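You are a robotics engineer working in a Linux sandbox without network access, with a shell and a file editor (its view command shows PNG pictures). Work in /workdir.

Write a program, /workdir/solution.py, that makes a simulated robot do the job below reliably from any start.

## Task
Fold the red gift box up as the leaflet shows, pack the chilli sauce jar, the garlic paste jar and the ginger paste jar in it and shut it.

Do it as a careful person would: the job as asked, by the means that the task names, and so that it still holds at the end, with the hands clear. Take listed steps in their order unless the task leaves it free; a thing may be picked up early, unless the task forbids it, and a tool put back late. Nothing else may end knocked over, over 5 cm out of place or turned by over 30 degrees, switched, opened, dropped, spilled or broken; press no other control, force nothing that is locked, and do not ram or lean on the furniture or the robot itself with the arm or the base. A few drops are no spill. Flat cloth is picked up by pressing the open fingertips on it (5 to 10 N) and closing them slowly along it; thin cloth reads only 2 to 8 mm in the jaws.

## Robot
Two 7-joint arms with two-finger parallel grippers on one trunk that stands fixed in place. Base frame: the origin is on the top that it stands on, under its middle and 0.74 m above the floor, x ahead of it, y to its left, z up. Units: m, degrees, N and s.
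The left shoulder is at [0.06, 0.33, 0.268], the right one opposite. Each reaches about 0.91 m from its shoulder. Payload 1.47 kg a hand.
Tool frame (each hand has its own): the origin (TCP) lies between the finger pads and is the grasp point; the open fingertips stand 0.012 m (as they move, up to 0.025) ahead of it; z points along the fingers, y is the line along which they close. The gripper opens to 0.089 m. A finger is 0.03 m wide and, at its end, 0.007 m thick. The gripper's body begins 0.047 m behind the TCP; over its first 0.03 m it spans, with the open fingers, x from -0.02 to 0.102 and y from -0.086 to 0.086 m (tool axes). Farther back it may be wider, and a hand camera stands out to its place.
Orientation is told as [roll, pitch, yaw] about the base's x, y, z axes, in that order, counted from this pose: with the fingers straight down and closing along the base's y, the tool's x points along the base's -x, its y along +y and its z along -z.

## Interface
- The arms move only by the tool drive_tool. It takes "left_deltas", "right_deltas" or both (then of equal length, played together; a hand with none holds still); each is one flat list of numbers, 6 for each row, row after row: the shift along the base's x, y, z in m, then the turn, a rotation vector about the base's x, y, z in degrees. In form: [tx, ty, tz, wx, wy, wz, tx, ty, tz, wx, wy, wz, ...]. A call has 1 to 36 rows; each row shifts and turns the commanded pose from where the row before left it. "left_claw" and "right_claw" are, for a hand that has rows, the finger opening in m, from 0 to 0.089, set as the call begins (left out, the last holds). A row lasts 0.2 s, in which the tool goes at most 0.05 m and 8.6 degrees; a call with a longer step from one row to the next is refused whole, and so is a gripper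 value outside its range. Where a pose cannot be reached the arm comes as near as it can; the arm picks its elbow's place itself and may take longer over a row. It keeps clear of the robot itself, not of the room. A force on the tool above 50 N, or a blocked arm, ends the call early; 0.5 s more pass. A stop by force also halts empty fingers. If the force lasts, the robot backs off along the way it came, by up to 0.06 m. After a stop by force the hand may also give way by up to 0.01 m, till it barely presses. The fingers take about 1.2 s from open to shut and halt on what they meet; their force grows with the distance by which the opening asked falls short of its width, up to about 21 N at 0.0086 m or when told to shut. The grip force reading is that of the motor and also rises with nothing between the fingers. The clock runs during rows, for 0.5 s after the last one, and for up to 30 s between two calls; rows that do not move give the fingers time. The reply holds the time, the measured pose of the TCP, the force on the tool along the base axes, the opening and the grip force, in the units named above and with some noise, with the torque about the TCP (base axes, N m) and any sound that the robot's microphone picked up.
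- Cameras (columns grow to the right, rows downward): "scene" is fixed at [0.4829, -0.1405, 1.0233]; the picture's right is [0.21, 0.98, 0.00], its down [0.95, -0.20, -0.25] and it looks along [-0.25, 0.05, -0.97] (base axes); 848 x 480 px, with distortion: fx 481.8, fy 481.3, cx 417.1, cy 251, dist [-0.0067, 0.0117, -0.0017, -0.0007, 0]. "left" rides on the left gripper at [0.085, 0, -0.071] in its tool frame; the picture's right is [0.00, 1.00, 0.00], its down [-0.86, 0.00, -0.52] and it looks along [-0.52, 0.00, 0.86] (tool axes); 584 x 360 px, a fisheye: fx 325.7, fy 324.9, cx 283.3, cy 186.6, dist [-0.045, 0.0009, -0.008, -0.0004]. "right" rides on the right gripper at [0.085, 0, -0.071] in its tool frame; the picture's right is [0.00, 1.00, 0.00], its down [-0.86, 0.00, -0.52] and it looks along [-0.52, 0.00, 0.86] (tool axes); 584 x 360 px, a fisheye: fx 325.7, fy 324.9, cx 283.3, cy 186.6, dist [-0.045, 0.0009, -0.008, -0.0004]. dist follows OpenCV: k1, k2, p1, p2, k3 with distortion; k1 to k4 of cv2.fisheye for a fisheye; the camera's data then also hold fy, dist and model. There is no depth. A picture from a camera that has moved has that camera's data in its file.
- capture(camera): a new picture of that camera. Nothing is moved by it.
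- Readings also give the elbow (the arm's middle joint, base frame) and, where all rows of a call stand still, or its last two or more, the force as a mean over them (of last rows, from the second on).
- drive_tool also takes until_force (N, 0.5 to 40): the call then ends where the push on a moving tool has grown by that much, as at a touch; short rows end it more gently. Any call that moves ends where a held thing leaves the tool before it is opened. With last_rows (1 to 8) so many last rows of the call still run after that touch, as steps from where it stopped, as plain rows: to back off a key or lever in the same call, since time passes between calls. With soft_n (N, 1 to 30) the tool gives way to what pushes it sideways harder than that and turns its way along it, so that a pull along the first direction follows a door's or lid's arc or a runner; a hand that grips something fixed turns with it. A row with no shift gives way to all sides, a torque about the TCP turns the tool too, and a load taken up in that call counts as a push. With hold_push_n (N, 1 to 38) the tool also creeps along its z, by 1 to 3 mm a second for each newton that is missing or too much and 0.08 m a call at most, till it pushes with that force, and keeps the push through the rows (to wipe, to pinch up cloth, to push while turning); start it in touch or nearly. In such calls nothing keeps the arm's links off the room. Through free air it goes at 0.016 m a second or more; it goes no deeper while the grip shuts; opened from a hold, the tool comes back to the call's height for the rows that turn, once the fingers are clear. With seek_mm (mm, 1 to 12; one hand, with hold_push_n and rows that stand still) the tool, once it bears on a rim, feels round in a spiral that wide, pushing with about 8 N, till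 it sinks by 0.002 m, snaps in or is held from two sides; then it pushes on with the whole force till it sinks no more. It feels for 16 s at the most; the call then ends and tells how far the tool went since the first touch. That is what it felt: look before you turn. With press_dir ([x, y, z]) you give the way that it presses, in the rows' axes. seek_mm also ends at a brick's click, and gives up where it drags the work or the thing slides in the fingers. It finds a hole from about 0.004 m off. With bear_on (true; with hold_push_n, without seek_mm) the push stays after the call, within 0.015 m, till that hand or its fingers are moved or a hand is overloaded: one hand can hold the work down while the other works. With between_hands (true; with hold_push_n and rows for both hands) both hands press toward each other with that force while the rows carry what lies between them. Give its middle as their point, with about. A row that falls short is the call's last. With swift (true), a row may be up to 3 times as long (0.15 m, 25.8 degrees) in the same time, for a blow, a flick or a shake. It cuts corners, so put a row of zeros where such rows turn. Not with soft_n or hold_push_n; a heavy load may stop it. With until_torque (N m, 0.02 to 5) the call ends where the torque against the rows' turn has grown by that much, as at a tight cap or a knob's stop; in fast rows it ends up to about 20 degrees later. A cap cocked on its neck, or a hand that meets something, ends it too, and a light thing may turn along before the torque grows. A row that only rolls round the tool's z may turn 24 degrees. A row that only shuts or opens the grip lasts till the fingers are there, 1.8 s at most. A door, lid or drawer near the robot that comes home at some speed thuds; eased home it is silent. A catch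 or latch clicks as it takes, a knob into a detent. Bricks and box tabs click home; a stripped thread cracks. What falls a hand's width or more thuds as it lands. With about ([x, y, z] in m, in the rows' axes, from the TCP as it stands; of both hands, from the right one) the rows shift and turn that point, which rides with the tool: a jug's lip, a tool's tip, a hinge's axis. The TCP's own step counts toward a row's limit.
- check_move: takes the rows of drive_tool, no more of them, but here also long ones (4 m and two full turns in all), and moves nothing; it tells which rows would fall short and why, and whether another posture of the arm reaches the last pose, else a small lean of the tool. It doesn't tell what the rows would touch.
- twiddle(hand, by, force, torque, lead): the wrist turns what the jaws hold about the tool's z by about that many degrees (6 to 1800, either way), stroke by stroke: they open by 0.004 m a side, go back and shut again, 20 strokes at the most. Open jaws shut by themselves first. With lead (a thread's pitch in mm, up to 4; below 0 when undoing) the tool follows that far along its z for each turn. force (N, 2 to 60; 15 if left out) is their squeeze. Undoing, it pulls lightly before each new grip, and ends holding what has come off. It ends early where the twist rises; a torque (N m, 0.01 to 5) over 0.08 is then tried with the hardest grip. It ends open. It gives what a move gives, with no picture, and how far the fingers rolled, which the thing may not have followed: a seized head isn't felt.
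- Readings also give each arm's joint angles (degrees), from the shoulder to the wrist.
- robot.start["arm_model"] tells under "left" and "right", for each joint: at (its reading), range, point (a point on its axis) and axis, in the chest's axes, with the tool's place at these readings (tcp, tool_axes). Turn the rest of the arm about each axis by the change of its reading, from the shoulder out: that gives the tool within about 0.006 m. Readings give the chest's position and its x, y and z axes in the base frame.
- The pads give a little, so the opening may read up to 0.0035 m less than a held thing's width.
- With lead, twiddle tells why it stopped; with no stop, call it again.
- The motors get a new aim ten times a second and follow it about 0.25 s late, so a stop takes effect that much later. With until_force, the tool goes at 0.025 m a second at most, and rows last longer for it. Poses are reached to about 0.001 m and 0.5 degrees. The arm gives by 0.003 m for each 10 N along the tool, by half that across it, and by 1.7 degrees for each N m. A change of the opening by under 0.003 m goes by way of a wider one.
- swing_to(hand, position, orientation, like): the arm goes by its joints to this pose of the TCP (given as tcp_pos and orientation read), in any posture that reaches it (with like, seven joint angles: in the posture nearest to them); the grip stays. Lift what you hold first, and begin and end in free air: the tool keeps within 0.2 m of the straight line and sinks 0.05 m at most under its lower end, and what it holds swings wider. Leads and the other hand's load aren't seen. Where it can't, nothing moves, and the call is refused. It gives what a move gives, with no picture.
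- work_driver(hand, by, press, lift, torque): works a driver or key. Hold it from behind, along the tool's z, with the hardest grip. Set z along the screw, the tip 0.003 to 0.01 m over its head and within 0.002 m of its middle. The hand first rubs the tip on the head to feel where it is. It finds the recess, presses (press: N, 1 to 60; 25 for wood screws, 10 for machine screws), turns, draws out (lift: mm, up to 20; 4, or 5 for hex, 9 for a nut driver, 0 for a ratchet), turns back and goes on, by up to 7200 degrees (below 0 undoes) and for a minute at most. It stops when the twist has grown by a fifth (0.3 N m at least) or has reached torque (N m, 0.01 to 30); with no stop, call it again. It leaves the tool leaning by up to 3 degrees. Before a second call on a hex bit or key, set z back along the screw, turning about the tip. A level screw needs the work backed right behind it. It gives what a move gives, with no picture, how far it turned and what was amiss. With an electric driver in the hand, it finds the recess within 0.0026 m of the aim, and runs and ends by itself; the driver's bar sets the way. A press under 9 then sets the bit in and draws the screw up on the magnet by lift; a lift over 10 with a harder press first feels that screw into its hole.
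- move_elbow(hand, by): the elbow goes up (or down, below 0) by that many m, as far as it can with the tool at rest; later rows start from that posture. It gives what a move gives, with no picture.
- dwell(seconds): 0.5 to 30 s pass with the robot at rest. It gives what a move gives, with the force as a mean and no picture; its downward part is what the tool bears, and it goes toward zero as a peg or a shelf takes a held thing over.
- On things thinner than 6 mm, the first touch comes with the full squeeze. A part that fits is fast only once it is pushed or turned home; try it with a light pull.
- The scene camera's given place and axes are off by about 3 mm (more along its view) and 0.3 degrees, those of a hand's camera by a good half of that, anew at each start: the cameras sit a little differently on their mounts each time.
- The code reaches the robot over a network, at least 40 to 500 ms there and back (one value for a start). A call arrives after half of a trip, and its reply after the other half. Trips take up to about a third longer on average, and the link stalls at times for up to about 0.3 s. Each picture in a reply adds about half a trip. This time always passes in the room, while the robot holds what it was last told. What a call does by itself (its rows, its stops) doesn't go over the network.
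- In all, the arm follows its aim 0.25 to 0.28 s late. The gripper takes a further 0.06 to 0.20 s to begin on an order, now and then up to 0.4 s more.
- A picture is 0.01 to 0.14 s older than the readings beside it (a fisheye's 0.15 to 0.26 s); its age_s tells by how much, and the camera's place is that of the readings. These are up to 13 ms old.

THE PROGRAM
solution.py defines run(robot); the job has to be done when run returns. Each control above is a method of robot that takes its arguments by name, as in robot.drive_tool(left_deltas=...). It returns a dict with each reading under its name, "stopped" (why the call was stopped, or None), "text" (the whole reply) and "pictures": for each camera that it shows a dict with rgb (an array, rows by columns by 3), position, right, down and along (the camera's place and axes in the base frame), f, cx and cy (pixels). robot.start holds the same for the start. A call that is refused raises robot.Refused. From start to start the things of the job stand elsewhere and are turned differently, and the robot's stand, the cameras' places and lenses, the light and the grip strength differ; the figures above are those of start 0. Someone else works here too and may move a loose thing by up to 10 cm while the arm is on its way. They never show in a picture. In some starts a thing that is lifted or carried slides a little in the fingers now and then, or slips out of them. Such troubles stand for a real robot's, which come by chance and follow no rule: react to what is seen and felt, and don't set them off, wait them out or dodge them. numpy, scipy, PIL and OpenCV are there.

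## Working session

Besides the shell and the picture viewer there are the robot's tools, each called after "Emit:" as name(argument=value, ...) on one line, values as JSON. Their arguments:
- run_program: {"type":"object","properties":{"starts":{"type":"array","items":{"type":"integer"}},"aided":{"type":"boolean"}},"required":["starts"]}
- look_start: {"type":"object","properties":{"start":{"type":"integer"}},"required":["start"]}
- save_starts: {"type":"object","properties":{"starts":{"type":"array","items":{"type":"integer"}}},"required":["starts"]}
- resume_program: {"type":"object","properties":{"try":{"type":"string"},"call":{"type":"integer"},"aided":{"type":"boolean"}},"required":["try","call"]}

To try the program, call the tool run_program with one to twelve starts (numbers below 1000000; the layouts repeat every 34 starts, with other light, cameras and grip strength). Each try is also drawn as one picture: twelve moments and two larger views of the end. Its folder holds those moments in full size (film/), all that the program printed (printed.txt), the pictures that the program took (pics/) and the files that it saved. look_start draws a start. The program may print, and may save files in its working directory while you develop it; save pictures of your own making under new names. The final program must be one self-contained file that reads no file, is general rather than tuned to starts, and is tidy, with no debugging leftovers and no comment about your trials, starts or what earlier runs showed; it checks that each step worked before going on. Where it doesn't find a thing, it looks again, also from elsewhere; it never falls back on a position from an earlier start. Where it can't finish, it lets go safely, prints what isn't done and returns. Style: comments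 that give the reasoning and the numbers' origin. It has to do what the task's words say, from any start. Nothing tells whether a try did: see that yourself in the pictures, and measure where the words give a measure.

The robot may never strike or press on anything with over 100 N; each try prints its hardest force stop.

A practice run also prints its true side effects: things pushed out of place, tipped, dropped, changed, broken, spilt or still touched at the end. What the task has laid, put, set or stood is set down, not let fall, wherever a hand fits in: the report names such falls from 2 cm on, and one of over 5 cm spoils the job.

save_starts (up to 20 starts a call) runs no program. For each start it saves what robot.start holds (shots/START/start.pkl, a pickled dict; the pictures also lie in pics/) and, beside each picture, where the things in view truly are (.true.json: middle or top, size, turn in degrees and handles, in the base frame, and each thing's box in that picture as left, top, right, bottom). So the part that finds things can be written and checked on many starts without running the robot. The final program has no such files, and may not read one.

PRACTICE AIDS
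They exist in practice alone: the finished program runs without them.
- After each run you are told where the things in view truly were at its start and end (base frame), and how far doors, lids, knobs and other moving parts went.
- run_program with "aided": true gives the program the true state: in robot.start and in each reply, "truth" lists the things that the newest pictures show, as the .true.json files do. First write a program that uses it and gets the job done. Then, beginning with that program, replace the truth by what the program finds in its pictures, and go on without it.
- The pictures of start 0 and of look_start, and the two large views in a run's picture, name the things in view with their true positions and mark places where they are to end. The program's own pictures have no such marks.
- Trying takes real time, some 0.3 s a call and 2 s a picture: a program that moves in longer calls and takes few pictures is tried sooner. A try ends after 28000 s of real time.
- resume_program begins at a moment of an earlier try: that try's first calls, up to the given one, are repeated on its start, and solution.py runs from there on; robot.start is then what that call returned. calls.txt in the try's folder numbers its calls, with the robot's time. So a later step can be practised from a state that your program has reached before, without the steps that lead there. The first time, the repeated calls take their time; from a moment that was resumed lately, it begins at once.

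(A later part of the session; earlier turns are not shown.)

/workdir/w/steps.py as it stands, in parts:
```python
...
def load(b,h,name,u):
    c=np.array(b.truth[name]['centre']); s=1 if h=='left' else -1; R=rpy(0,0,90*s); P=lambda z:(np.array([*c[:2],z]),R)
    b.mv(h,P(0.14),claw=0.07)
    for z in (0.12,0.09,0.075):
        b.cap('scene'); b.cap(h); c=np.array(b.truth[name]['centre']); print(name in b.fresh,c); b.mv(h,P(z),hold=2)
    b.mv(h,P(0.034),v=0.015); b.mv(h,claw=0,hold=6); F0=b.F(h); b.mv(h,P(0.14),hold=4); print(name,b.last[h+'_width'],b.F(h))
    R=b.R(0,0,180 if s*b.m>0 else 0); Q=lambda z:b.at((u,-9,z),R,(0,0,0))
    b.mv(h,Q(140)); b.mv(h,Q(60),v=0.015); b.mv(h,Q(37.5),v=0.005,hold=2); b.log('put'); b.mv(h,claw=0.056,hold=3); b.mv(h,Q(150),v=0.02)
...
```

```bash
cd /workdir && cat src/d_bench.py; ls shots/1 shots/1/pics; ls runs | grep -E "start(1|35|69|103)$"
```

```text
# ------------------------------------------------------------------------------------------------
# What all steps share
# ------------------------------------------------------------------------------------------------

WRIST = 247  # from the TCP back to the wrist


class Stance(NamedTuple):
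    """A hand with level jaws; its camera lies towards `azimuth`, and its wrist leans that way."""
    x: float
    y: float
    z: float
    azimuth: float
    tilt: float

    @property
    def pose(self):
        way = heading(self.azimuth)
        return Pose(vec(self.x, self.y, self.z), tool_axes(way * sin(self.tilt) + UP * cos(self.tilt), way))

    def at(self, z):
        return self._replace(z=z)

    def polar(self, hand):
        """The wrist's distance and bearing from the shoulder, height, twist of the hand, tilt."""
        wrist = vec(self.x, self.y) + WRIST * sin(self.tilt) * heading(self.azimuth)[:2] - SHOULDER[hand]
        bearing = np.degrees(np.arctan2(wrist[1], wrist[0]))
        return vec(length(wrist), bearing, self.z, wrap(self.azimuth - bearing), self.tilt)


def orbit(hand, first, last, tight=False):
    """A way round the shoulder. A straight one could fold the arm up or wind up its last joint.
    A tight one keeps to the inner end's distance for half of the way, to get past the post."""
    stages = [first.polar(hand), last.polar(hand)]
    if tight:
        stages.insert(1, np.where([1, 0, 0, 1, 1], min(stages, key=lambda stage: stage[0]), np.mean(stages, axis=0)))
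    stances = []
    for a, b in zip(stages, stages[1:]):
        for radius, bearing, z, twist, tilt in between(a, b, 1 + int(max(abs(b - a) / [90, 18, 90, 45, 20]))):
            x, y = SHOULDER[hand] + (radius * heading(bearing) - WRIST * sin(tilt) * heading(bearing + twist))[:2]
            stances.append(Stance(x, y, z, bearing + twist, tilt))
    return stances


def watching(hand):
    """In front of the box and clear of it, with all of it in the hand's camera."""
    return Stance(385, 150 * SIGN[hand], 255, 10 * SIGN[hand], 15)


def aside(hand):
    """Out of the other hand's way, and looking at the table on the hand's own side."""
    return Stance(385, 315 * SIGN[hand], 255, 10 * SIGN[hand], 15)


def across(hand):
    """Over the middle, looking between the arms."""
    return Stance(290, 30 * SIGN[hand], 300, -120 * SIGN[hand], -8)


def outward(hand):
    """Looking behind the hand's own arm."""
    return Stance(270, 375 * SIGN[hand], 270, -35 * SIGN[hand], -5)


class Bench:
    """The arms, the cameras and what is known about the things."""

    def __init__(self, robot):
        self.arms = Arms(robot)
        self.eyes = Eyes(robot, self.arms)
        self.box = None
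        self.views = []
        self.latched = set()  # the sides whose tabs have clicked

    def stand_back(self):
        self.arms.move({hand: [watching(hand).pose] for hand in SIGN}, hold=2)
        for hand in SIGN:  # an elbow wanders off as the hand goes its rounds
            if abs(self.arms.joints(hand)[2] - POSTURE[hand][2]) > 10:
                self.arms.swing(hand, watching(hand).pose)
        self.arms.settle()

    def look(self, unsure=()):
        """Bring the box's place up to date, and the folds named as unsure."""
        self.views = self.eyes.look()
        return self.eyes.locate(self.box, self.views, unsure)

    def watch(self, unsure=()):
        self.stand_back()
        if not (self.look(unsure) or self.eyes.locate(self.box, self.look_around([across]), unsure, ANYWHERE, 180)):
            raise Unfinished("the box is not to be seen")

    def look_around(self, lookouts, enough=lambda views: False):
        """Add pictures from either side to the last ones, and from these lookouts till there are enough."""
        self.arms.move({hand: [aside(hand).pose] for hand in SIGN}, jaws=dict.fromkeys(SIGN, 89), hold=4)
        views = self.views + self.eyes.look()
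        for lookout in lookouts:
            for hand in SIGN:
                if not enough(views):
                    self.arms.go(hand, *[stance.pose for stance in orbit(hand, aside(hand), lookout(hand))], hold=2)
                    views += self.eyes.look([hand])
                    self.arms.go(hand, *[stance.pose for stance in orbit(hand, lookout(hand), aside(hand))])
        self.stand_back()
        return views

    def check_box_is_still_there(self):
        """A last look from close by, as someone may have moved the box while the hand was coming."""
        if self.eyes.has_moved(self.box, self.eyes.look()):
            raise Trouble("the box has been moved")

    def get_clear(self):
        """Let go of the card and draw both hands back along their fingers."""
        for hand in SIGN:
            pose = self.arms.pose(hand)
            if pose.place[2] > 200 and pose.place[0] > 300:
                continue
            width = self.arms.width(hand)
            try:
                if width > 40 and self.arms.jaws[hand] == 0:  # a jar is never let fall
                    self.arms.go(hand, pose.shifted(UP * (30 - pose.place[2])), step=5, touch=4)
                    pose, width = self.arms.pose(hand), 56
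                self.arms.go(hand, self.arms.aim[hand].drawn_back(2), jaws=max(width, 28) if width > 1 else 0, hold=4)
                self.arms.go(hand, pose.drawn_back(90), step=10)
                place, axes = self.arms.aim[hand]
                self.arms.go(hand, Pose(vec(place[0], place[1], max(place[2], 170)), axes), step=20)
            except Trouble as trouble:
                print(f"while getting clear: {trouble}")


shots/1:
pics
start.pkl

shots/1/pics:
000_left.json
000_left.png
000_left.true.json
000_right.json
000_right.png
000_right.true.json
000_scene.json
000_scene.png
000_scene.true.json
065_start35
```

```bash
cd /workdir && sed -n 283,336p src/e_folding.py; cat src/g_job.py
```

```text
        start = self.ear_pose(end, 0).shifted(box.way((0, 33 * end, 0)))
        if end > 0:
            arms.go(hand, box.put((-200, -10, 100), start.axes), box.put((-200, 100, 70), start.axes), jaws=0)
            arms.go(hand, start.shifted(box.way((-30, 0, 20))), start, step=15)
        else:
            arms.go(hand, start.shifted(75 * UP), jaws=0)
            arms.go(hand, start, step=15)
        arms.go(hand, *[self.ear_pose(end, angle) for angle in np.linspace(0, 173, 14)], step=12, hold=2)
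        arms.go(hand, *[self.ear_pose(end, angle) for angle in between(173, 80, 6)], step=12)
        arms.go(hand, arms.aim[hand].shifted(box.way((-45, 0, 70))))

    def set_back_wall_upright(self, hand):
        """Under 84 degrees the back ear's top corner stands proud and jams the ridge over it."""
        box, arms, axes = self.box, self.arms, self.box.lean(-4, 0)

        def behind_wing(angle, u):
            return box.put(on_wall(1, angle, u, 141), axes, NEAR_EDGE)

        arms.go(hand, box.put((-190, 0, 170), axes), behind_wing(65, -190), behind_wing(65, -125), jaws=0)
        arms.go(hand, behind_wing(80, -125), behind_wing(98, -125), step=10, hold=2)
        arms.go(hand, behind_wing(76, -125), step=10)
        arms.go(hand, behind_wing(72, -190), box.put((-230, 0, 150), axes))
        box.folds["back"] = 84

    # --- side walls ------------------------------------------------------------------------------

    def hold_side_wall(self, hand, v, z):
        """Pinch the finished side wall at +u, three layers of card; leaning forward, off the lid."""
        def grip(above):
            return self.box.put((95, v - above / 2, z + above), self.box.lean(0, -35))

        self.take_hold(hand, [grip(120), grip(92 - z)], grip(0), "side wall", 9, jaws=32)

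    def let_go_of_wall(self, hand):
        self.arms.go(hand, jaws=min(89, self.arms.width(hand) + 24), hold=4)
        self.arms.go(hand, self.arms.aim[hand].drawn_back(85))

    def side_flap(self, state):
        return dict(zip(map(self.box.near, ("outer", "ridge", "inner")), state))

    def tell_side_flap(self, views, states):
        """Which of these states the pictures show the worker's side flap in."""
        box = self.box
        state = max(states, key=lambda state: self.eyes.evidence(
            Card(box.centre, box.yaw, box.folds | self.side_flap(state)), views))
        box.folds.update(self.side_flap(state))
        return state

    def fold_side(self, side):
        """Raise the side flap, roll it in over the ears and push its tabs into the floor's slots."""
        box, arms = self.box, self.arms
        worker, helper = box.face(side)
        other_side_done = -side in self.latched
        state = self.tell_side_flap(self.views, [FLAT, (15, 0, 0), (30, 0, 0), (45, 0, 0), (45, 20, 20), CURLED])
# ------------------------------------------------------------------------------------------------
# The job
# ------------------------------------------------------------------------------------------------

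def in_notch(box, hand, end, tilt, inward, z=0.0):
    """Shut fingers in the corner between the side flap and the back (end = 1) or front (-1) ear.
    The camera points to the box's front, less `inward`; what is lower than the card stays 4 clear of it."""
    stance = Stance(0, 0, 0, box.yaw - 90 - SIGN[hand] * inward, tilt)
    axes, away = stance.pose.axes, vec(SIGN[hand], end)
    sole = np.array([(-x, y, 0) for x in (0, min(29, 3 / sin(tilt + 0.1))) for y in (-6.5, 6.5)]) @ axes.T @ box.axes
    place = away * (vec(147.3, 57.5) + 4 - (sole[:, :2] * away).min(axis=0))
    return Stance(*box.put((*place, z), axes, NEAR_EDGE).place, stance.azimuth, tilt)


class Step(NamedTuple):
    what: str
    act: callable
    done: callable
    unsure: tuple = ()  # the folds that are measured afresh afterwards
    with_jars: bool = False
    tries: int = 4


class Job(Folding, Packing):
    blank_stays = False

    def steps(self):
        def folded(least, *names):
            return lambda: all(self.box.folds[name] >= least for name in names)

        def ears(side, end):
            names = ("back ear" + end, "front ear" + end)
            return Step("fold the ears in", lambda: self.fold_ears(side), folded(EAR_IN, *names), names)

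        def side_wall(side):
            return Step("roll a side wall in", lambda: self.fold_side(side), lambda: side in self.latched)

        return [
            Step("clear the table", self.set_a_jar_aside, lambda: self.jars_stay or not self.awkward_jars(),
                 with_jars=True, tries=8),
            Step("lay the blank straight", self.slide_blank, lambda: self.blank_stays or self.box.is_at(*LIFTING_PLACE)),
            Step("raise the front wall", self.raise_front_wall, folded(FRONT_UP, "front"), ("front",), tries=5),
            Step("raise the back wall", self.raise_back_wall, folded(30, "back"), ("back", "front")),
            Step("crease the back wall", self.overfold_back_wall, folded(68, "back"), ("back",)),
            Step("crease the front wall", self.overfold_front_wall, folded(70, "front"), ("front",)),
            ears(-1, "+"), ears(1, "-"), side_wall(-1), side_wall(1),
            Step("pack the jars", self.pack_a_jar, lambda: len(self.packed) == 3, with_jars=True, tries=10),
            Step("crease the tuck flap", self.crease_tuck_flap, folded(45, "flap"), ("flap",)),
            Step("shut the lid", self.shut_lid, self.lid_is_shut, ("lid", "flap", "wing-", "wing+")),
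        ]

    def slide_blank(self):
        """Slide the flat blank to the middle. Fingertips cling to card no better than the table does,
        so they do not press on it: they stand in two opposite notches, which cages it."""
        arms = self.arms
        if not self.can_turn_blank():
            raise Unfinished("there is no room to turn the blank round")
        stages = self.box.stages_to(*LIFTING_PLACE, 9)
        cage = self.choose_cage(stages[::4])
        if not cage:  # an arm's base is in the way; the front wall is raised here and serves as a handle
            self.blank_stays = True
            return

        def fingers(stage, z):
            return {hand: in_notch(stage, hand, *cage[hand], z[hand]).pose for hand in SIGN}

        arms.move_both([fingers(stages[0], dict.fromkeys(SIGN, z)) for z in (130, 14)],
                       jaws=dict.fromkeys(SIGN, 0), hold=2)
        arms.settle(tolerance=1.2)
        self.check_box_is_still_there()
        z = dict.fromkeys(SIGN, 1.0)
        for stage in stages[:1] * 2 + stages[1:]:
            arms.move_both([fingers(stage, z)], step=5, hold=2)
            for hand in SIGN:  # the fingertips are to skim the table; the arm gives 0.25 mm to a newton
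                height = stage.place_of(arms.pose(hand), NEAR_EDGE)[2] - arms.force(hand)[2] / 4
                z[hand] -= 0.6 * (height - 0.4)
        self.box = stages[-1]
        arms.move_both([fingers(self.box, dict.fromkeys(SIGN, z)) for z in (10, 130)], step=20)

    def can_turn_blank(self):
        return abs(wrap(self.box.yaw - LIFTING_PLACE[1])) < 75

    def choose_cage(self, stages):
        """For either hand the arguments of in_notch(), such that it is at ease and clear all the way; or None."""
        def options(hand, end):
            # Leaning forward keeps a wrist away from its shoulder. But in a front notch it turns
            # a slope to the side flap's edge, which the card can get under.
            for tilt, inward in ((0, 0), (20, 0), (30, 0), (20, 45), (30, 45)):
                way = [in_notch(stage, hand, end, tilt, inward) for stage in stages]
                radius = min(stance.polar(hand)[0] for stance in way)
                gap = self.clearance(way, self.jars, shape=SHUT_HAND)
                poses = [stance.pose for stance in [way[0].at(160)] + way]
                if radius > NEAREST_WRIST[hand] + 10 and gap > 5 and self.arms.can_follow(hand, poses, self.left_wall):
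                    effort = tilt / 20 + inward / 45 + max(0, 250 - radius) / 15 + max(0, 30 - gap) / 8
                    yield effort + 4 * (end < 0 < tilt), (end, tilt, inward)

        cages = []
        for end in (-1, 1):
            best = {hand: min(options(hand, end * SIGN[hand]), default=None) for hand in SIGN}
            # A finger behind the side flap that has to swing forward has the longer lever.
            leverage = end * wrap(stages[0].yaw - stages[-1].yaw) / 5
            if all(best.values()):
                cages.append((best["left"][0] + best["right"][0] - leverage, {hand: best[hand][1] for hand in SIGN}))
        return min(cages, key=lambda cage: cage[0])[1] if cages else None

    def lid_is_shut(self):
        """The lid is level; a wing or the flap left outside would be folded by less than 60."""
        folds = self.box.folds
        return folds["back"] + folds["lid"] > 177 and min(folds["flap"], folds["wing-"], folds["wing+"]) > 60

    def survey(self):
        """Find the blank and the jars. The flat blank also serves to calibrate the cameras."""
        for hand in SIGN:
            self.arms.swing(hand, aside(hand).pose)
        self.stand_back()
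        for lookouts in ([across], [across, outward]):
            self.views = self.eyes.look()
            views = self.look_around(lookouts)
            self.box = self.eyes.find_blank(views)
            if self.box:
                break
        else:
            raise Unfinished("the blank is not to be seen")
        self.left_wall = self.eyes.find_left_wall(views)
        self.note_jars(self.eyes.find_jars(views))

    def carry_out(self, step):
        """Act and look, till the step is seen to be done."""
        if step.with_jars and (self.latched or len(self.jars) < 3):
            self.find_jars()
        troubles = 0
        for _ in range(step.tries):
            if step.done():
                return
            try:
                step.act()
            except (Trouble, self.arms.robot.Refused) as trouble:
                print(f"{step.what}: {trouble}")
                self.get_clear()
                troubles += 1
            if step.with_jars:
                self.find_jars(thoroughly=troubles > 1)
            else:
                self.watch(step.unsure)
        if not step.done():
            raise Unfinished("it did not work in several tries")


def run(robot):
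    job = Job(robot)
    to_do = job.steps()
    try:
        job.survey()
        while to_do:
            job.carry_out(to_do[0])
            to_do.pop(0)
    except (Unfinished, Trouble, robot.Refused) as reason:
        job.get_clear()
        print(f"Stopped: {reason}. Not done: {'; '.join(step.what for step in to_do)}.")
        return
    print("The box is folded, packed with the three jars and shut.")
```

```bash
cd /workdir && cat src/f_packing.py
```

```text
# ------------------------------------------------------------------------------------------------
# The jars
# ------------------------------------------------------------------------------------------------

GRIP_HEIGHT = 34  # of the TCP: the pads take the jar's upper two thirds
HOVER = 82  # of the TCP for the last look: the fingertips are then just over the lid
CARRYING_HEIGHTS = (46, 95, 130)  # the lowest leaves 12 under the jar, so that a slip does no harm
OPEN_JAWS = 70
ROW_V = -9  # here the open hand just clears the upright lid
ROW_END = 56  # u of the outer jars; the lid's wings will come down at 86
PACKING_TILTS = (0, 10, -10)  # with more, the hand's camera would meet the box's walls
ALL_TILTS = (0, 10, -10, 15, 20, -20, 28, 35)  # with more, it would meet the table
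# From the shoulder. The elbow is at its end at 206; any nearer takes room beside the arm.
NEAREST_WRIST = {"left": 215, "right": 185}
# (x, y), radius, height: the arms' bases and their flanges; the post, which leans back, its foot and its bracket.
ROBOT_COLUMNS = [(place, *size) for place in SHOULDER.values() for size in ((52, 350), (66, 14))]
ROBOT_COLUMNS += [(vec(-38, 0), 27, 900), (vec(-10, 0), 20, 220), (vec(-15, 0), 52, 130), (vec(30, 0), 30, 130)]
WORK_WIDTH = 330  # nearer to the middle than this, a jar is in the way of the blank or the hands
# Beside the work and in easy reach; x = 268 is the farthest at which a jar surely stands on the table.
SPARE_PLACES = ((268, 345), (200, 345), (255, 415), (268, 380), (205, 385), (195, 440), (268, 485), (215, 500))


def hand_points(width):
    """Points all over a hand with this opening, in tool axes."""
    links = np.interp(width, [0, 89], [50, 86])
    blocks = [((-22, 22), (-52, 52), (-77, -47)), ((-37, 37), (-52, 52), (-160, -77)),
              ((-50, 50), (-50, 50), (-290, -160)), ((-55, -30), (-16, 16), (-120, -73)),
              ((75, 110), (-18, 18), (-98, -60)), ((-18, 18), (-links, links), (-55, -32))]
    blocks += [((-16, 16), (s * width / 2, s * (width / 2 + 13)), (-32, 22)) for s in (1, -1)]
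    grids = [np.meshgrid(*[np.linspace(a, b, 2 + int(abs(b - a) / 22)) for a, b in block]) for block in blocks]
    return np.vstack([np.stack(grid, -1).reshape(-1, 3) for grid in grids])


OPEN_HAND, SHUT_HAND = hand_points(OPEN_JAWS), hand_points(0)


def gap_to_cylinder(points, centre, radius, height):
    return np.maximum(length(points[:, :2] - centre) - radius, points[:, 2] - height)


def gap_to_block(points, low, high):
    return np.maximum(low - points, points - high).max(axis=1)


class Packing(Bench):
    """Finds the jars, sets them out of the blank's way, and later puts them in the box."""

    def __init__(self, robot):
        super().__init__(robot)
        self.jars = []  # (x, y) of those outside the box
        self.packed = []  # (u, v) of those in it
        self.failed_grips = []
        self.jars_stay = False
        self.left_wall, self.right_end = 530.0, -440.0

    def note_jars(self, places):
        """Sort what the cameras found; the table reaches at least as far as the jars stand."""
        put_in, self.jars, self.packed = self.packed, [], []
        for place in places:
            u, v, _ = self.box.axes.T @ (vec(*place, 0) - self.box.centre)
            if self.latched and abs(u) < 75 and abs(v) < 40:
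                self.packed.append(vec(u * self.box.side, v))
            else:
                self.jars.append(place)
                self.right_end = min(self.right_end, place[1])
        # A jar that was put in and is not seen now may well be hidden; its slot is not free.
        unseen = [jar for jar in put_in if all(length(jar - other) > 30 for other in self.packed)]
        self.packed += unseen[:3 - len(places)]

    def find_jars(self, thoroughly=False):
        def enough(views):
            return not thoroughly and len(self.eyes.find_jars(views)) == 3

        self.watch()
        views = self.views if enough(self.views) else self.look_around([across, outward], enough)
        self.note_jars(self.eyes.find_jars(views))

    # --- planning --------------------------------------------------------------------------------

    def clearance(self, stances, jars, carrying=False, shape=OPEN_HAND):
        """The least gap between the hand and what stands about."""
        points = [pose.place + shape @ pose.axes.T for pose in (s.pose for s in stances)]
        if carrying:
            points += [vec(s.x, s.y, s.z - GRIP_HEIGHT) + [JAR_RADIUS * heading(a) for a in range(0, 360, 45)]
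                       for s in stances]
        points = np.vstack(points)
        # The leaflet leans back from a line at least 80 behind the robot's middle, and behind any jar.
        leaflet = np.where(abs(points[:, 1]) < 380, -80, -150)
        for x, y in self.jars:
            leaflet = np.where(abs(points[:, 1] - y) < 130, np.minimum(leaflet, x - JAR_RADIUS - 10), leaflet)
        gaps = [self.left_wall - 8 - points[:, 1], points[:, 0] - np.maximum(leaflet - points[:, 2] / 3, -200)]
        gaps += [gap_to_cylinder(points, centre, radius, height) for centre, radius, height in ROBOT_COLUMNS]
        gaps += [gap_to_cylinder(points, jar, JAR_RADIUS, JAR_HEIGHT) for jar in jars]
        if self.latched:
            local = (points - self.box.centre) @ self.box.axes
            gaps += [gap_to_block(local, vec(-100, -62, 0), vec(100, 62, 69)),
                     gap_to_block(local, vec(-145, 58, 0), vec(145, 88, 240))]
        return min(gap.min() for gap in gaps)

    def grips(self, hand, place, jars, tilts):
        """Stances on a jar at this place, the easiest first."""
        rated = []
        for tilt in tilts:
            for azimuth in range(0, 360, 15):
                stance = Stance(*place, GRIP_HEIGHT, azimuth, tilt)
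                radius, _, _, twist, _ = stance.polar(hand)
                if not NEAREST_WRIST[hand] < radius < 620 or abs(twist) > 160:  # the last joint ends at 175
                    continue
                gap = self.clearance([stance], jars)
                if gap > 5:
                    failures = sum(length(vec(*stance) - other) < 25 for other in self.failed_grips)
                    rated.append((abs(tilt) / 10 + (twist / 70) ** 2 + max(0, 235 - radius) / 15
                                  + max(0, 30 - gap) / 8 + 3 * failures, stance))
        return [stance for _, stance in sorted(rated)]

    def free_way(self, hand, first, last, jars, heights, carrying=False):
        """From one stance to another at the lowest of these heights that is free, or None."""
        for z, tight in product(heights, (False, True)):
            way = [first.at(max(z, first.z))]
            way += orbit(hand, way[0], last.at(max(z, last.z)), tight) + [last]
            fine = [Stance(*s) for a, b in zip(way, way[1:-1])
                    for s in between(a._replace(azimuth=b.azimuth + wrap(a.azimuth - b.azimuth)), b, 3)]
            if self.clearance(fine, jars, carrying) > 3:
                return way
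        return None

    def plan(self, jar, tilts, ways_on):
        """The hand, its way to the jar and its way on with it. ways_on(hand, grip, other jars)
        yields the latter to choose from."""
        def can_follow(way):
            return self.arms.can_follow(hand, [stance.pose for stance in way], self.left_wall)

        others = [other for other in self.jars if other is not jar]
        for hand in sorted(SIGN, key=lambda hand: -SIGN[hand] * jar[1]):
            for grip in self.grips(hand, jar, others, tilts)[:30]:
                way_to = self.free_way(hand, aside(hand), grip.at(HOVER), self.jars, (130, 200, 275))
                if not way_to or not can_follow(way_to + [grip]):
                    continue
                for way_on in ways_on(hand, grip, others):
                    if way_on and can_follow(way_to + [grip] + way_on + [way_on[-1].at(135)]):
                        return hand, way_to, way_on
        return None

    def in_the_way(self, place):
        """Whether the blank would sweep over this place on its way to the middle, or be worked there."""
        box = self.box
        if self.latched:
            return False
        outline = np.vstack([edge_points(panel.outline, 20)[0] for panel in PANELS.values()])
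        for stage in box.stages_to(*LIFTING_PLACE, 10) + Box(*LIFTING_PLACE).stages_to((BACK_WALL_X, 40), 90, 4):
            if length(stage.centre[:2] + outline @ stage.axes[:2, :2].T - place).min() < JAR_RADIUS + 14:
                return True
        return abs(place[1]) < WORK_WIDTH

    def ways_to_a_spare_place(self, hand, grip, others):
        for x, y in SPARE_PLACES:
            place = vec(x, y * SIGN[hand])
            if (place[1] < self.right_end or self.in_the_way(place)
                    or any(length(place - other) < 66 for other in others)
                    or not self.grips(hand, place, others, PACKING_TILTS)):
                continue
            for last in self.grips(hand, place, others, [grip.tilt])[:2]:
                yield self.free_way(hand, grip, last, others, CARRYING_HEIGHTS, carrying=True)

    def ways_into_the_box(self, hand, grip, others):
        """Low along the table, up beside the box and in over its side wall; the camera points inward."""
        box, sign = self.box, SIGN[hand]
        box.face(1)

        def stance(u, v, z):
            return Stance(*box.point((u, v, z)), box.yaw + 90 + 90 * sign, grip.tilt)

        beside = stance(190 * sign, -40, GRIP_HEIGHT + 12)
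        way = self.free_way(hand, grip, beside, others, CARRYING_HEIGHTS, carrying=True)
        for u in self.free_slots(sign) if way else ():
            yield way[:-1] + [beside.at(118), stance(u, ROW_V - 12, 118), stance(u, ROW_V, 85),
                              stance(u, ROW_V, GRIP_HEIGHT + 3)]

    def free_slots(self, sign):
        """The row's ends are filled first; the last jar goes where it has the most room."""
        def room(u):
            return min((length(vec(u, ROW_V) - other) for other in self.packed), default=np.inf)

        slots = [sign * ROW_END, -sign * ROW_END] if len(self.packed) < 2 else [max(range(-60, 61), key=room)]
        return [u for u in slots if room(u) > 2 * JAR_RADIUS + 1]

    # --- doing -----------------------------------------------------------------------------------

    def move_jar(self, jar, tilts, ways_on):
        """Returns False if there is no way to do it."""
        arms = self.arms
        for hand in SIGN:
            arms.swing(hand, aside(hand).pose)
        plan = self.plan(jar, tilts, ways_on)
        if not plan:
            return False
        hand, way_to, way_on = plan
        try:
            arms.go(hand, *[s.pose for s in way_to], jaws=OPEN_JAWS, hold=2)
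            arms.settle([hand], 1.5)
            grip = self.take_jar(hand, way_to[-1])
        except Trouble:
            self.failed_grips.append(way_to[-1].at(GRIP_HEIGHT))
            arms.go(hand, jaws=OPEN_JAWS, hold=3)
            arms.go(hand, *[s.pose for s in way_to[self.nearest(hand, way_to)::-1]])
            raise
        try:
            arms.go(hand, *[s.pose for s in way_on[:-1]], step=25, hold=2, carrying=True)
            arms.settle([hand], 1.5)
            self.set_jar_down(hand, way_on[-1])
        except Trouble:
            self.abandon_jar(hand, [grip] + way_on[:-1])
            raise
        u, v, _ = self.box.place_of(arms.pose(hand), TCP)
        if ways_on == self.ways_into_the_box:
            self.packed.append(vec(u, v))
        self.leave_jar(hand, way_on[-1])
        return True

    def nearest(self, hand, way):
        """How far along its way the hand has come."""
        return int(np.argmin([length(s.pose.place - self.arms.pose(hand).place) for s in way]))

    def take_jar(self, hand, hover):
        """Look once more from just above, as the jar may have been moved meanwhile."""
        places = self.eyes.find_jars(self.eyes.look([hand]), near=vec(hover.x, hover.y))
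        if not places or length(places[0] - (hover.x, hover.y)) > 14:
            raise Trouble("the jar is no longer where it was")
        grip = Stance(*places[0], GRIP_HEIGHT, hover.azimuth, hover.tilt)
        if not self.arms.go(hand, grip.at(HOVER - 8).pose, grip.pose, step=5, touch=6):
            raise Trouble("a finger landed on the jar")
        self.arms.pinch(hand, 2 * JAR_RADIUS - 4, 2 * JAR_RADIUS + 3, "jar")
        return grip

    def set_jar_down(self, hand, stance):
        """Go down till the jar stands; it may have slid down in the fingers."""
        arms = self.arms
        if arms.width(hand) < 2 * JAR_RADIUS - 6:
            raise Trouble("the jar has slipped out")
        if arms.go(hand, stance.at(stance.z + 5).pose, step=5, touch=4, carrying=True):
            arms.go(hand, stance.at(stance.z - 1.5).pose, step=1.5, touch=2.5, carrying=True)
        if arms.pose(hand).place[2] > stance.z + 26:
            raise Trouble("the jar has met something on its way down")

    def leave_jar(self, hand, stance):
        arms = self.arms
        arms.go(hand, jaws=56, hold=4)
        arms.go(hand, stance.at(135).pose, step=20)
        way = self.free_way(hand, stance.at(135), watching(hand), [], (135, 200, 275))
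        arms.go(hand, *[s.pose for s in way or [stance._replace(x=stance.x + 50, z=170), watching(hand)]])

    def abandon_jar(self, hand, way):
        """If the jar is still held, go back the way the hand came and stand it where it was."""
        arms = self.arms
        nearest = self.nearest(hand, way)
        if arms.width(hand) < 2 * JAR_RADIUS - 6:
            arms.go(hand, arms.aim[hand].shifted(UP * max(0, 135 - arms.aim[hand].place[2])), step=20)
            self.leave_jar(hand, way[nearest])
            return
        arms.go(hand, *[s.pose for s in way[max(nearest - 1, 0):0:-1]], step=25)
        self.set_jar_down(hand, way[0])
        self.leave_jar(hand, way[0])

    def awkward_jars(self):
        """Those in the way, and those that an upright hand cannot take; the outermost first."""
        def awkward(jar):
            others = [other for other in self.jars if other is not jar]
            hand = "left" if jar[1] > 0 else "right"
            return self.in_the_way(jar) or not self.grips(hand, jar, others, PACKING_TILTS)

        return sorted(filter(awkward, self.jars), key=lambda jar: -jar[0])

    def set_a_jar_aside(self):
        jars = self.awkward_jars()
        if any(self.move_jar(jar, ALL_TILTS, self.ways_to_a_spare_place) for jar in jars):
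            return
        if any(self.in_the_way(jar) and jar[0] > 0 for jar in jars):
            raise Trouble("no way was found to set a jar aside")
        self.jars_stay = True  # there is more room for it once the blank is folded

    def pack_a_jar(self):
        jars = sorted(self.jars, key=lambda jar: -jar[0])
        for tilts, ways_on in ((PACKING_TILTS, self.ways_into_the_box), (ALL_TILTS, self.ways_to_a_spare_place)):
            for jar in jars:
                if self.move_jar(jar, tilts, ways_on):
                    return
        raise Trouble("no way was found to pack a jar")
```

```bash
cd /workdir && ls runs/065_start35 runs/065_start35/film; ls runs/065_start35/pics | wc -l; cat w/leaf.py; python3 -c "
import json
d=json.load(open('shots/1/pics/000_scene.true.json'))
for t in (d if isinstance(d,list) else d.get('things',d)):
    print(str(t)[:160])
" | grep -v "wall\|ear\|wing" 
```

```text
runs/065_start35:
calls.txt
film
film.png
index.pkl
log.txt
looks.pkl
marks.txt
pics
printed.txt
solution.py
trace.txt

runs/065_start35/film:
00_0s.png
01_7s.png
02_14s.png
03_19s.png
04_24s.png
05_34s.png
06_41s.png
07_56s.png
08_62s.png
09_67s.png
10_73s.png
11_75s.png
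30
import sys,pickle,glob,re; sys.path.insert(0,'/workdir/w')
exec(''.join(open(f).read() for f in sorted(glob.glob('/workdir/src/*.py'))))
class R: start=pickle.load(open('/workdir/shots/29/start.pkl','rb'))
arms=Arms(R); n=heading(5); worst={}
def depth(P):
    q=P-vec(525,-42,0); a=q@n+96.5; b=q@heading(95)
    return np.minimum.reduce([(a-0.51*P[:,2])*0.89,210-abs(b),265-P[:,2]])
for l in open(glob.glob(f'runs/{sys.argv[1]}*')[0]+'/trace.txt'):
    name=l.split()[2]; J=re.findall(r'\[([^\]]*)\]',l.split('|')[-1])
    for h,j in zip(SIGN,J):
        _,_,T=arms.skeleton(h,np.array(eval(j))); P=T.place+hand_points(30)@T.axes.T; d=depth(P); k=d.argmax()
        if d[k]>worst.get((name,h),(-40,))[0]: worst[name,h]=(round(d[k]),l.split()[1],P[k].round().tolist(),hand_points(30)[k].round().tolist())
for k,v in worst.items(): print(k,v)
{'name': 'red gift box', 'centre': [0.081, -0.163, 0.002], 'size': [0.196, 0.113, 0.003], 'yaw': -83.0, 'tilt': 0, 'foot_top_z': [0.0, 0.003], 'box': [397, 282,
{'name': 'chilli sauce jar', 'centre': [0.363, -0.459, 0.02], 'size': [0.046, 0.046, 0.04], 'yaw': -120.0, 'tilt': 0, 'foot_top_z': [0.0, 0.04], 'box': [425, 17
{'name': 'red gift box inside', 'top': [0.085, -0.163, 0.003], 'size': [0.152, 0.086], 'yaw': -83.0}
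{'name': 'garlic paste jar', 'centre': [0.022, -0.48, 0.02], 'size': [0.046, 0.046, 0.04], 'yaw': 33.0, 'tilt': 0, 'foot_top_z': [0.0, 0.04], 'box': [548, 234, 
{'name': 'ginger paste jar', 'centre': [0.184, 0.2, 0.02], 'size': [0.046, 0.046, 0.04], 'yaw': 104.0, 'tilt': 0, 'foot_top_z': [0.0, 0.04]}
{'name': 'gift box leaflet', 'centre': [0.525, -0.042, 0.133], 'size': [0.42, 0.193, 0.265], 'yaw': -85.0, 'tilt': 0, 'foot_top_z': [0.0, 0.265], 'box': [172, 1
{'name': 'red gift box tuck flap', 'centre': [0.339, -0.13, 0.002], 'handles': [[0.36, -0.128, 0.002]], 'moves': 'turns', 'axis': [0.13, -0.99, 0.0], 'pivot': [
{'name': 'red gift box lid', 'centre': [0.256, -0.141, 0.002], 'moves': 'turns', 'axis': [0.13, -0.99, 0.0], 'pivot': [0.202, -0.148, 0.002], 'now': -0.0, 'shut
```

View /workdir/runs/065_start35/film.png

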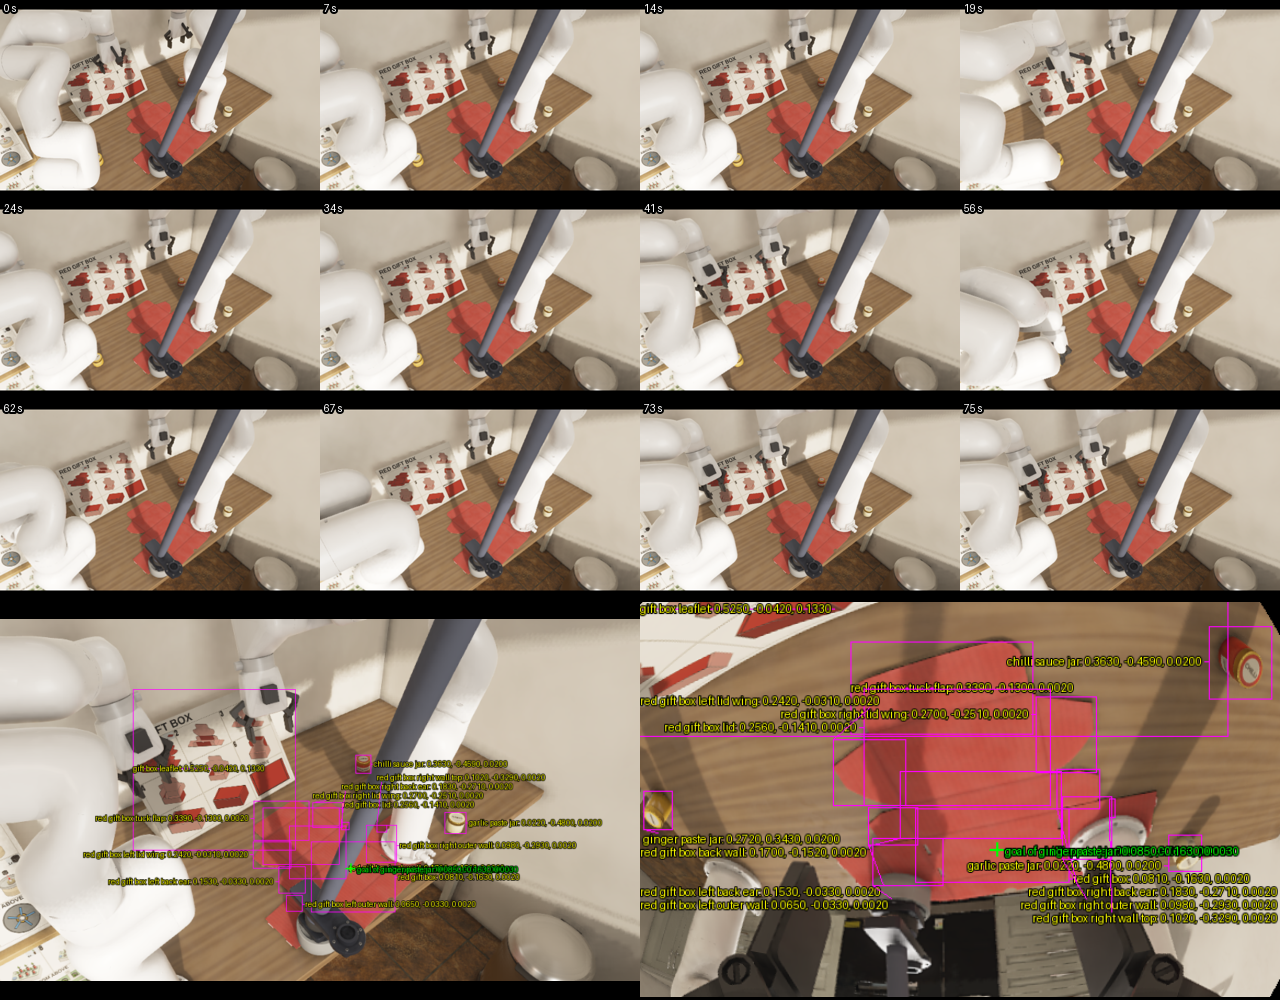

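```bash
cd /workdir && rm -rf w/src_085 && cp -r src w/src_085 && cat w/clr.py; cat w/dev.py; cat build.py; grep -n "def find_left_wall" -A32 src/c_eyes.py; grep -n "    def \|^def \|^class " src/c_eyes.py
```

```text
import sys,pickle,glob; sys.path.insert(0,'/workdir/w')
exec(''.join(open(f).read() for f in sorted(glob.glob('/workdir/src/*.py'))))
class R:
    start=pickle.load(open('/workdir/shots/0/start.pkl','rb')); Refused=KeyError
    def check_move(**k): return {'text':''}
def hp(width=0,sp=4):
    links=np.interp(width,[0,89],[50,86])
    B={'body':((-22,22),(-52,52),(-77,-47)),'body2':((-37,37),(-52,52),(-160,-77)),'up':((-50,50),(-50,50),(-290,-160)),'block':((-55,-30),(-16,16),(-120,-73)),'cam':((75,110),(-18,18),(-98,-60)),'links':((-18,18),(-links,links),(-55,-32)),'link2':((-16,16),(-20-width/2,20+width/2),(-32,-15))}
    return {k:np.stack(np.meshgrid(*[np.linspace(a,b,2+int(abs(b-a)/sp)) for a,b in bl]),-1).reshape(-1,3) for k,bl in B.items()}
from scipy.spatial import cKDTree
G=np.mgrid[-234:235:3,-122:292:3].reshape(2,-1).T.astype(float); PN=BLANK.panel_at(G); G=G[PN>=0]; PN=PN[PN>=0]
def gaps(box,folds,pose,width=0):
    t=cKDTree(Card(box.centre,box.yaw,{**box.folds,**folds}).place(PN,G)); out=[]
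    for k,P in hp(width).items():
        d,i=t.query(pose.place+P@pose.axes.T); out.append((d.min()-1.5,k,BLANK.names[PN[i[d.argmin()]]]))
    return ' '.join(f'{k}/{n}:{d:.0f}' for d,k,n in sorted(out)[:2])
if __name__=='__main__':
    job=Job(R); box=job.box=Box((282,40),90); box.face(1)
    job.arms.reading=dict(R.start); job.arms.reading.update({'right_joint angles':POSTURE['right']})
    def old(angle,reach,u,lean,dz): return box.put(on_wall(1,angle,u,reach)-UP*dz,box.lean(lean,0),NEAR_EDGE)
    for name,U,L in (('old',([90,130],[-132,-115]),([0,1],[-4,-4])),('new',([50,80,115,140],[-132,-106,-100,-110]),([50,80,115,140],[-4,-28,-26,-4]))):
        poses=[]; print(name)
        for a in np.arange(45,141,7.5):
            p=old(a,156 if a<=90 else 141,np.interp(a,*U),np.interp(a,*L),np.interp(a,[35,50,90],[22,18,15]) if a<=90 else 0); poses.append(p)
            e=np.array(list(job.arms.elbows('right',[box.put((-150,-40,200),p.axes),box.put((-215,60,200),box.lean(-4,0)),box.put((-190,170,190),box.lean(-4,0))]+poses)))
            print(a,round(np.interp(a,*U)),round(np.interp(a,*L)),gaps(box,{'back':a,'front':26},p),'j4 %.0f'%e[-1,0])

# ======================= development harness (never part of the final file) =======================
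import pickle, base64, json, zlib, copy, time as _time
TN={'front wall':'front','back wall':'back','lid':'lid','tuck flap':'flap'}
for _s,_e in (('left','-'),('right','+')):
    for _a,_b in (('front ear','front ear'),('back ear','back ear'),('lid wing','wing'),('outer wall','outer'),('wall top','ridge'),('inner wall','inner')): TN[_s+' '+_a]=_b+_e
class Spy:
    def __init__(s,r): s.r=r; s.start=r.start; s.Refused=r.Refused; s.truth={}; s.fresh={}; s.shots=[]; s.t=0; s.n=0; s.fmax=0; s.ymax=0
    def __getattr__(s,k):
        def f(**kw):
            o=getattr(s.r,k)(**kw); s.n+=1
            if 'time_s' in o: s.t=o['time_s']
            if 'left_elbow' in o: s.last=o; P,X,_=s.job.arms.skeleton('left',np.array(o['left_joint angles'])); s.ymax=max(s.ymax,(P[3,1]+130*abs(X[3,1])+58*length(X[3,[0,2]]))/1000)
            if k=='capture':
                t={x['name'].replace('red gift box ',''):x for x in o.get('truth') or []}; s.truth.update(t); s.fresh.update(t)
                s.shots.append((kw['camera'],int(o['pictures'][kw['camera']]['rgb'].sum())))
            elif k!='check_move':
                s.fresh={}
                import sys; fr=sys._getframe(1); names=[]
                while fr and len(names)<3:
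                    if fr.f_code.co_name not in ('move','go','note','<lambda>','carry_out','run','move_both'): names.append(fr.f_code.co_name)
                    fr=fr.f_back
                with open('trace.txt','a') as tf: tf.write(f"{s.n} {s.t:.0f} {'<'.join(names[:2])} "+' '.join(h[0].upper()+('*' if h+'_deltas' in kw else ' ')+','.join(f'{x*1000:.0f}' for x in o[h+'_tcp_pos'])+' F'+','.join(f'{x:.0f}' for x in o.get(h+'_mean force',o[h+'_wrist_force']))+f" w{o[h+'_width']*1000:.1f}" for h in SIGN)+f" ey{o['left_elbow'][1]*1000:.0f},{o['right_elbow'][1]*1000:.0f} {(o['stopped'] or '')[:60]} |{o['left_joint angles']}{o['right_joint angles']}\n")
                if o.get('stopped') and 'until_force' not in kw and 'held thing' not in o['stopped']: print('  STOP',s.t,o['stopped'][:90])
                for l in o['text'].split('\n'):
                    if l.startswith('heard'): log('  **',l,s.t)
            return o
        return f
def log(*a,**k):
    with open('log.txt','a') as f: print(*a,file=f)
def true_box(t):
    if 'red gift box' not in t: return None
    loc={'left outer wall':(-98.3,0),'right outer wall':(98.3,0),'front wall':(0,-56.5),'back wall':(0,56.5)}
    A=[(0,0)]; W=[t['red gift box']['centre'][:2]]
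    for k in loc:
        if k in t: A.append(loc[k]); W.append(t[k]['pivot'][:2])
    A=np.array(A,float)@[1,1j]; W=np.array(W)@[1000,1000j]
    a=np.angle(((W-W.mean())*np.conj(A-A.mean())).sum()+8000*np.exp(1j*np.radians(t['red gift box']['yaw'])))
    c=(W-A*np.exp(1j*a)).mean(); return vec(c.real,c.imag,0),float(np.degrees(a))
def true_folds(t): return {TN[k]:x['now'] for k,x in t.items() if k in TN and 'now' in x}
def short(f): return ' '.join(f"{''.join(w[0] for w in k.rstrip('+-').split())+k[-1]*(k[-1] in '+-') if k!='flap' else 'tf'}={v:.0f}" for k,v in sorted(f.items()) if abs(v)>1.5)
def install(job,spy):
    E=job.eyes; look0=E.look; recs=[]
    def look(*a,**k):
        n=len(spy.shots); v=look0(*a,**k)
        with open('looks.pkl','ab') as f: pickle.dump(dict(t=spy.t,tag=getattr(job,'tag',''),shots=spy.shots[n:],truth=dict(spy.fresh),reading={k:x for k,x in job.arms.reading.items() if k not in ('pictures','text','truth')},folds=dict(job.box.folds) if job.box else None,box=(job.box.centre,job.box.yaw) if job.box else None),f)
        return v
    E.look=look; fit0=E.fit
    def fit(*a,**k): E.last=fit0(*a,**k); return E.last
    E.fit=fit
    if USE_TRUTH:
        def locate(box,views,unsure=()):
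            tb=true_box(spy.fresh) or true_box(spy.truth); box.centre,box.yaw=tb; box.folds.update(true_folds(spy.fresh))
            if 'lid' not in spy.fresh and box.folds['wing-']>80 and 'lid' in unsure: box.folds['lid']=90
            return True
        E.locate=locate; E.calibrate=lambda *a:None
        E.has_moved=lambda box,views:bool(true_box(spy.fresh)) and length(true_box(spy.fresh)[0]-box.centre)>8
        def find_jars(views,near=None):
            J=[vec(*x['centre'][:2])*1000 for k,x in spy.truth.items() if k.endswith('jar')]
            return J if near is None else sorted(J,key=lambda j:length(j-near))[:1]
        E.find_jars=find_jars
def report(job,spy,tag):
    b=job.box; tb=true_box(spy.fresh); tf=true_folds(spy.fresh)
    err='' if not tb else ' err %.1f %.1f %.2f'%(*(b.centre-tb[0])[:2],b.yaw-tb[1])
    est={k:b.folds[k] for k in b.folds if not tf or (k in tf and abs(tf[k]-b.folds[k])>4)}
    (print if 'FAIL' in tag or spy.ymax>job.left_wall/1000-0.01 else log)(f"[{spy.t:.0f}s] {tag}: box {b.centre[0]:.0f},{b.centre[1]:.0f},{b.yaw:.0f}{'' if USE_TRUTH else err} {short(tf)}{' | est '+short(est) if est and not USE_TRUTH else ''} ey{spy.ymax:.2f}",flush=True); spy.ymax=0
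def mark(job,spy,name):
    job.arms.note(spy.dwell(seconds=0.5))
    st={k:v for k,v in job.__dict__.items() if k not in ('arms','eyes','views','box','failed_grips')}
    ey={k:v for k,v in job.eyes.__dict__.items() if k not in ('robot','arms') and not callable(v)}
    blob=base64.b64encode(zlib.compress(pickle.dumps((st,job.box.__dict__,ey,{h:tuple(p) for h,p in job.arms.aim.items()},spy.truth,spy.start['arm_model'])))).decode()
    with open('marks.txt','a') as f: f.write(json.dumps([name,spy.t,blob])+'\n')
def run(robot):
    spy=Spy(robot); first=0
    if RESUME:
        st,bx,ey,aim,spy.truth,spy.start['arm_model']=pickle.loads(zlib.decompress(base64.b64decode(RESUME[2])))
    job=spy.job=Job(spy); install(job,spy); steps=job.steps()
    if RESUME:
        job.__dict__.update(st); job.box=Box((0,0),0); job.box.__dict__.update(bx); job.eyes.__dict__.update(ey); job.arms.aim={h:Pose(*p) for h,p in aim.items()}; first=int(RESUME[0])
    else:
        job.tag='survey'; job.survey(); report(job,spy,'survey'); log('jars',np.round(job.jars).astype(int).tolist(),'wall',job.left_wall)
    if "HOOK" in globals():
        try: HOOK(job,spy)
        except SystemExit: return
    try:
        for i in range(first,min(LAST+1,len(steps))):
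            job.tag=str(i); mark(job,spy,str(i)); job.carry_out(steps[i]); report(job,spy,f'{i} {steps[i].what}')
            if steps[i].with_jars: log('  jars',np.round(job.jars).astype(int).tolist(),np.round(job.packed).astype(int).tolist())
    except (Unfinished,Trouble,robot.Refused) as e:
        report(job,spy,f'FAILED at {i}: {e}'); job.get_clear()
    print('ended',job.tag,'calls',spy.n,'cpu',round(_time.process_time()))
#!/usr/bin/env python3
# build.py final | build.py [truth] [last=N] [from=RUN:STEP] [hook=file]
import sys,glob,json,os,py_compile
src=''.join(open(f).read() for f in sorted(glob.glob('/workdir/src/*.py'))); a=dict((x.split('=')+[1])[:2] for x in sys.argv[1:])
if 'final' not in a:
    R=None
    if 'from' in a:
        r,k=a['from'].split(':'); d=sorted(glob.glob(f'/workdir/runs/{r}*'))[0]
        R=[m for m in map(json.loads,open(d+'/marks.txt')) if m[0]==k][-1]
        c=min((c for c in (l.split() for l in open(d+'/calls.txt')) if c[3]=='dwell'),key=lambda c:abs(float(c[1])-R[1])); print('try',d[9:],'call',c[0])
    src+=open('/workdir/w/dev.py').read()+(open(a['hook']).read() if 'hook' in a else '')+f"\nUSE_TRUTH={'truth' in a}; LAST={a.get('last',99)}; RESUME={R!r}\n"
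open('/workdir/solution.py','w').write(src); py_compile.compile('/workdir/solution.py',doraise=True)
336:    def find_left_wall(views):
337-        """The y of the wall at the table's left end, 13 beyond where the wood's warm colour ends."""
338-        view = max((view for view in views if view.camera == "left"), key=lambda view: view.place[1])
339-        x, y = np.mgrid[120:280:4, 440:760:4]
340-        colours = view.read(view.colours, np.stack([x, y, 0 * x], axis=-1))
341-        warmth = np.median(colours[..., 0] - colours[..., 2], axis=0)
342-        pale = warmth < np.median(warmth[:15]) - 0.13
343-        # With less than 530 there would be no room for the arm itself.
344-        return max(530, 13 + min(y[0, pale], default=760))
345-
346-    # --- the jars --------------------------------------------------------------------------------
347-
348-    @staticmethod
349-    def lid_likeness(view, grid, spacing, spared=2):
350-        """Above 1 where a jar's lid is: a pale label, 15 in radius and with dark lettering, in a ring
351-        and a gold rim that are darker and warmer all round, but for `spared` of sixteen sectors."""
352-        def around(image, radius):
353-            return np.array([cv2.warpAffine(image, np.c_[np.eye(2), radius / spacing * heading(angle)[:2]],
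354-                                            image.shape[::-1]) for angle in np.arange(0, 360, 22.5)])
355-
356-        colours = view.read(view.colours, grid)
357-        blue, warmth = colours[..., 2], colours[..., 0] - colours[..., 2]
358-        label = cv2.morphologyEx(blue, cv2.MORPH_CLOSE, np.ones((int(9 / spacing) | 1,) * 2))
359-        darker = around(label, 11) - np.min([around(blue, r) for r in (21, 23, 25)], axis=0)
360-        warmer = np.max([around(warmth, r) for r in (18, 21)], axis=0) - around(warmth, 11).mean(axis=0)
361-        lettering = cv2.GaussianBlur(label - blue, (0, 0), 5 / spacing)
362-        in_view = around(view.read(view.usable, grid), 17).min(axis=0) > 0.99
363-        return in_view * np.min([np.sort(darker, axis=0)[spared] / 0.35, np.sort(warmer, axis=0)[spared + 1] / 0.09,
364-                                 lettering / 0.02], axis=0)
365-
366-    @staticmethod
367-    def lid_middle(view, rough):
368-        """The point near this one round which the label's rings are most even, and how uneven they are
16:def edge_points(outline, spacing):
28:class Blank:
31:    def __init__(self):
54:    def covers(self, k, points):
58:    def panel_at(self, points):
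65:class Card:
68:    def __init__(self, centre, yaw, folds):
73:    def way(self, panels, flat, z=0.0):
76:    def place(self, panels, flat, z=HALF_CARD):
79:    def first_hit(self, eye, points):
89:    def edges(self, view):
109:class View:
112:    def __init__(self, camera, picture, mount, hidden_by=()):
122:    def place(self):
126:    def axes(self):
129:    def project(self, points):
144:    def read(self, image, points):
152:    def find_edges(self, points, steps, reach):
167:def finger_corners(pose, width):
169:    def block(*ranges):
179:class Eyes:
180:    def __init__(self, robot, arms):
184:    def look(self, cameras=("left", "right", "scene")):
191:    def fit(self, box, views, reaches, ignored=(), mounts=False):
225:    def slopes(card, box, view, panels, points, steps, loose, cameras):
229:        def turning(axis, about):
244:    def evidence(card, views):
255:    def refine(self, box, views, unsure):
268:    def search(box, views, reach, turn, spacing=6):
293:    def locate(self, box, views, unsure=(), reach=130, turn=45):
299:        def fits_well(trial):
312:    def find_blank(self, views):
315:        def share_found(box):
325:    def has_moved(self, box, views):
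336:    def find_left_wall(views):
349:    def lid_likeness(view, grid, spacing, spared=2):
352:        def around(image, radius):
367:    def lid_middle(view, rough):
378:    def find_jars(self, views, near=None):
```

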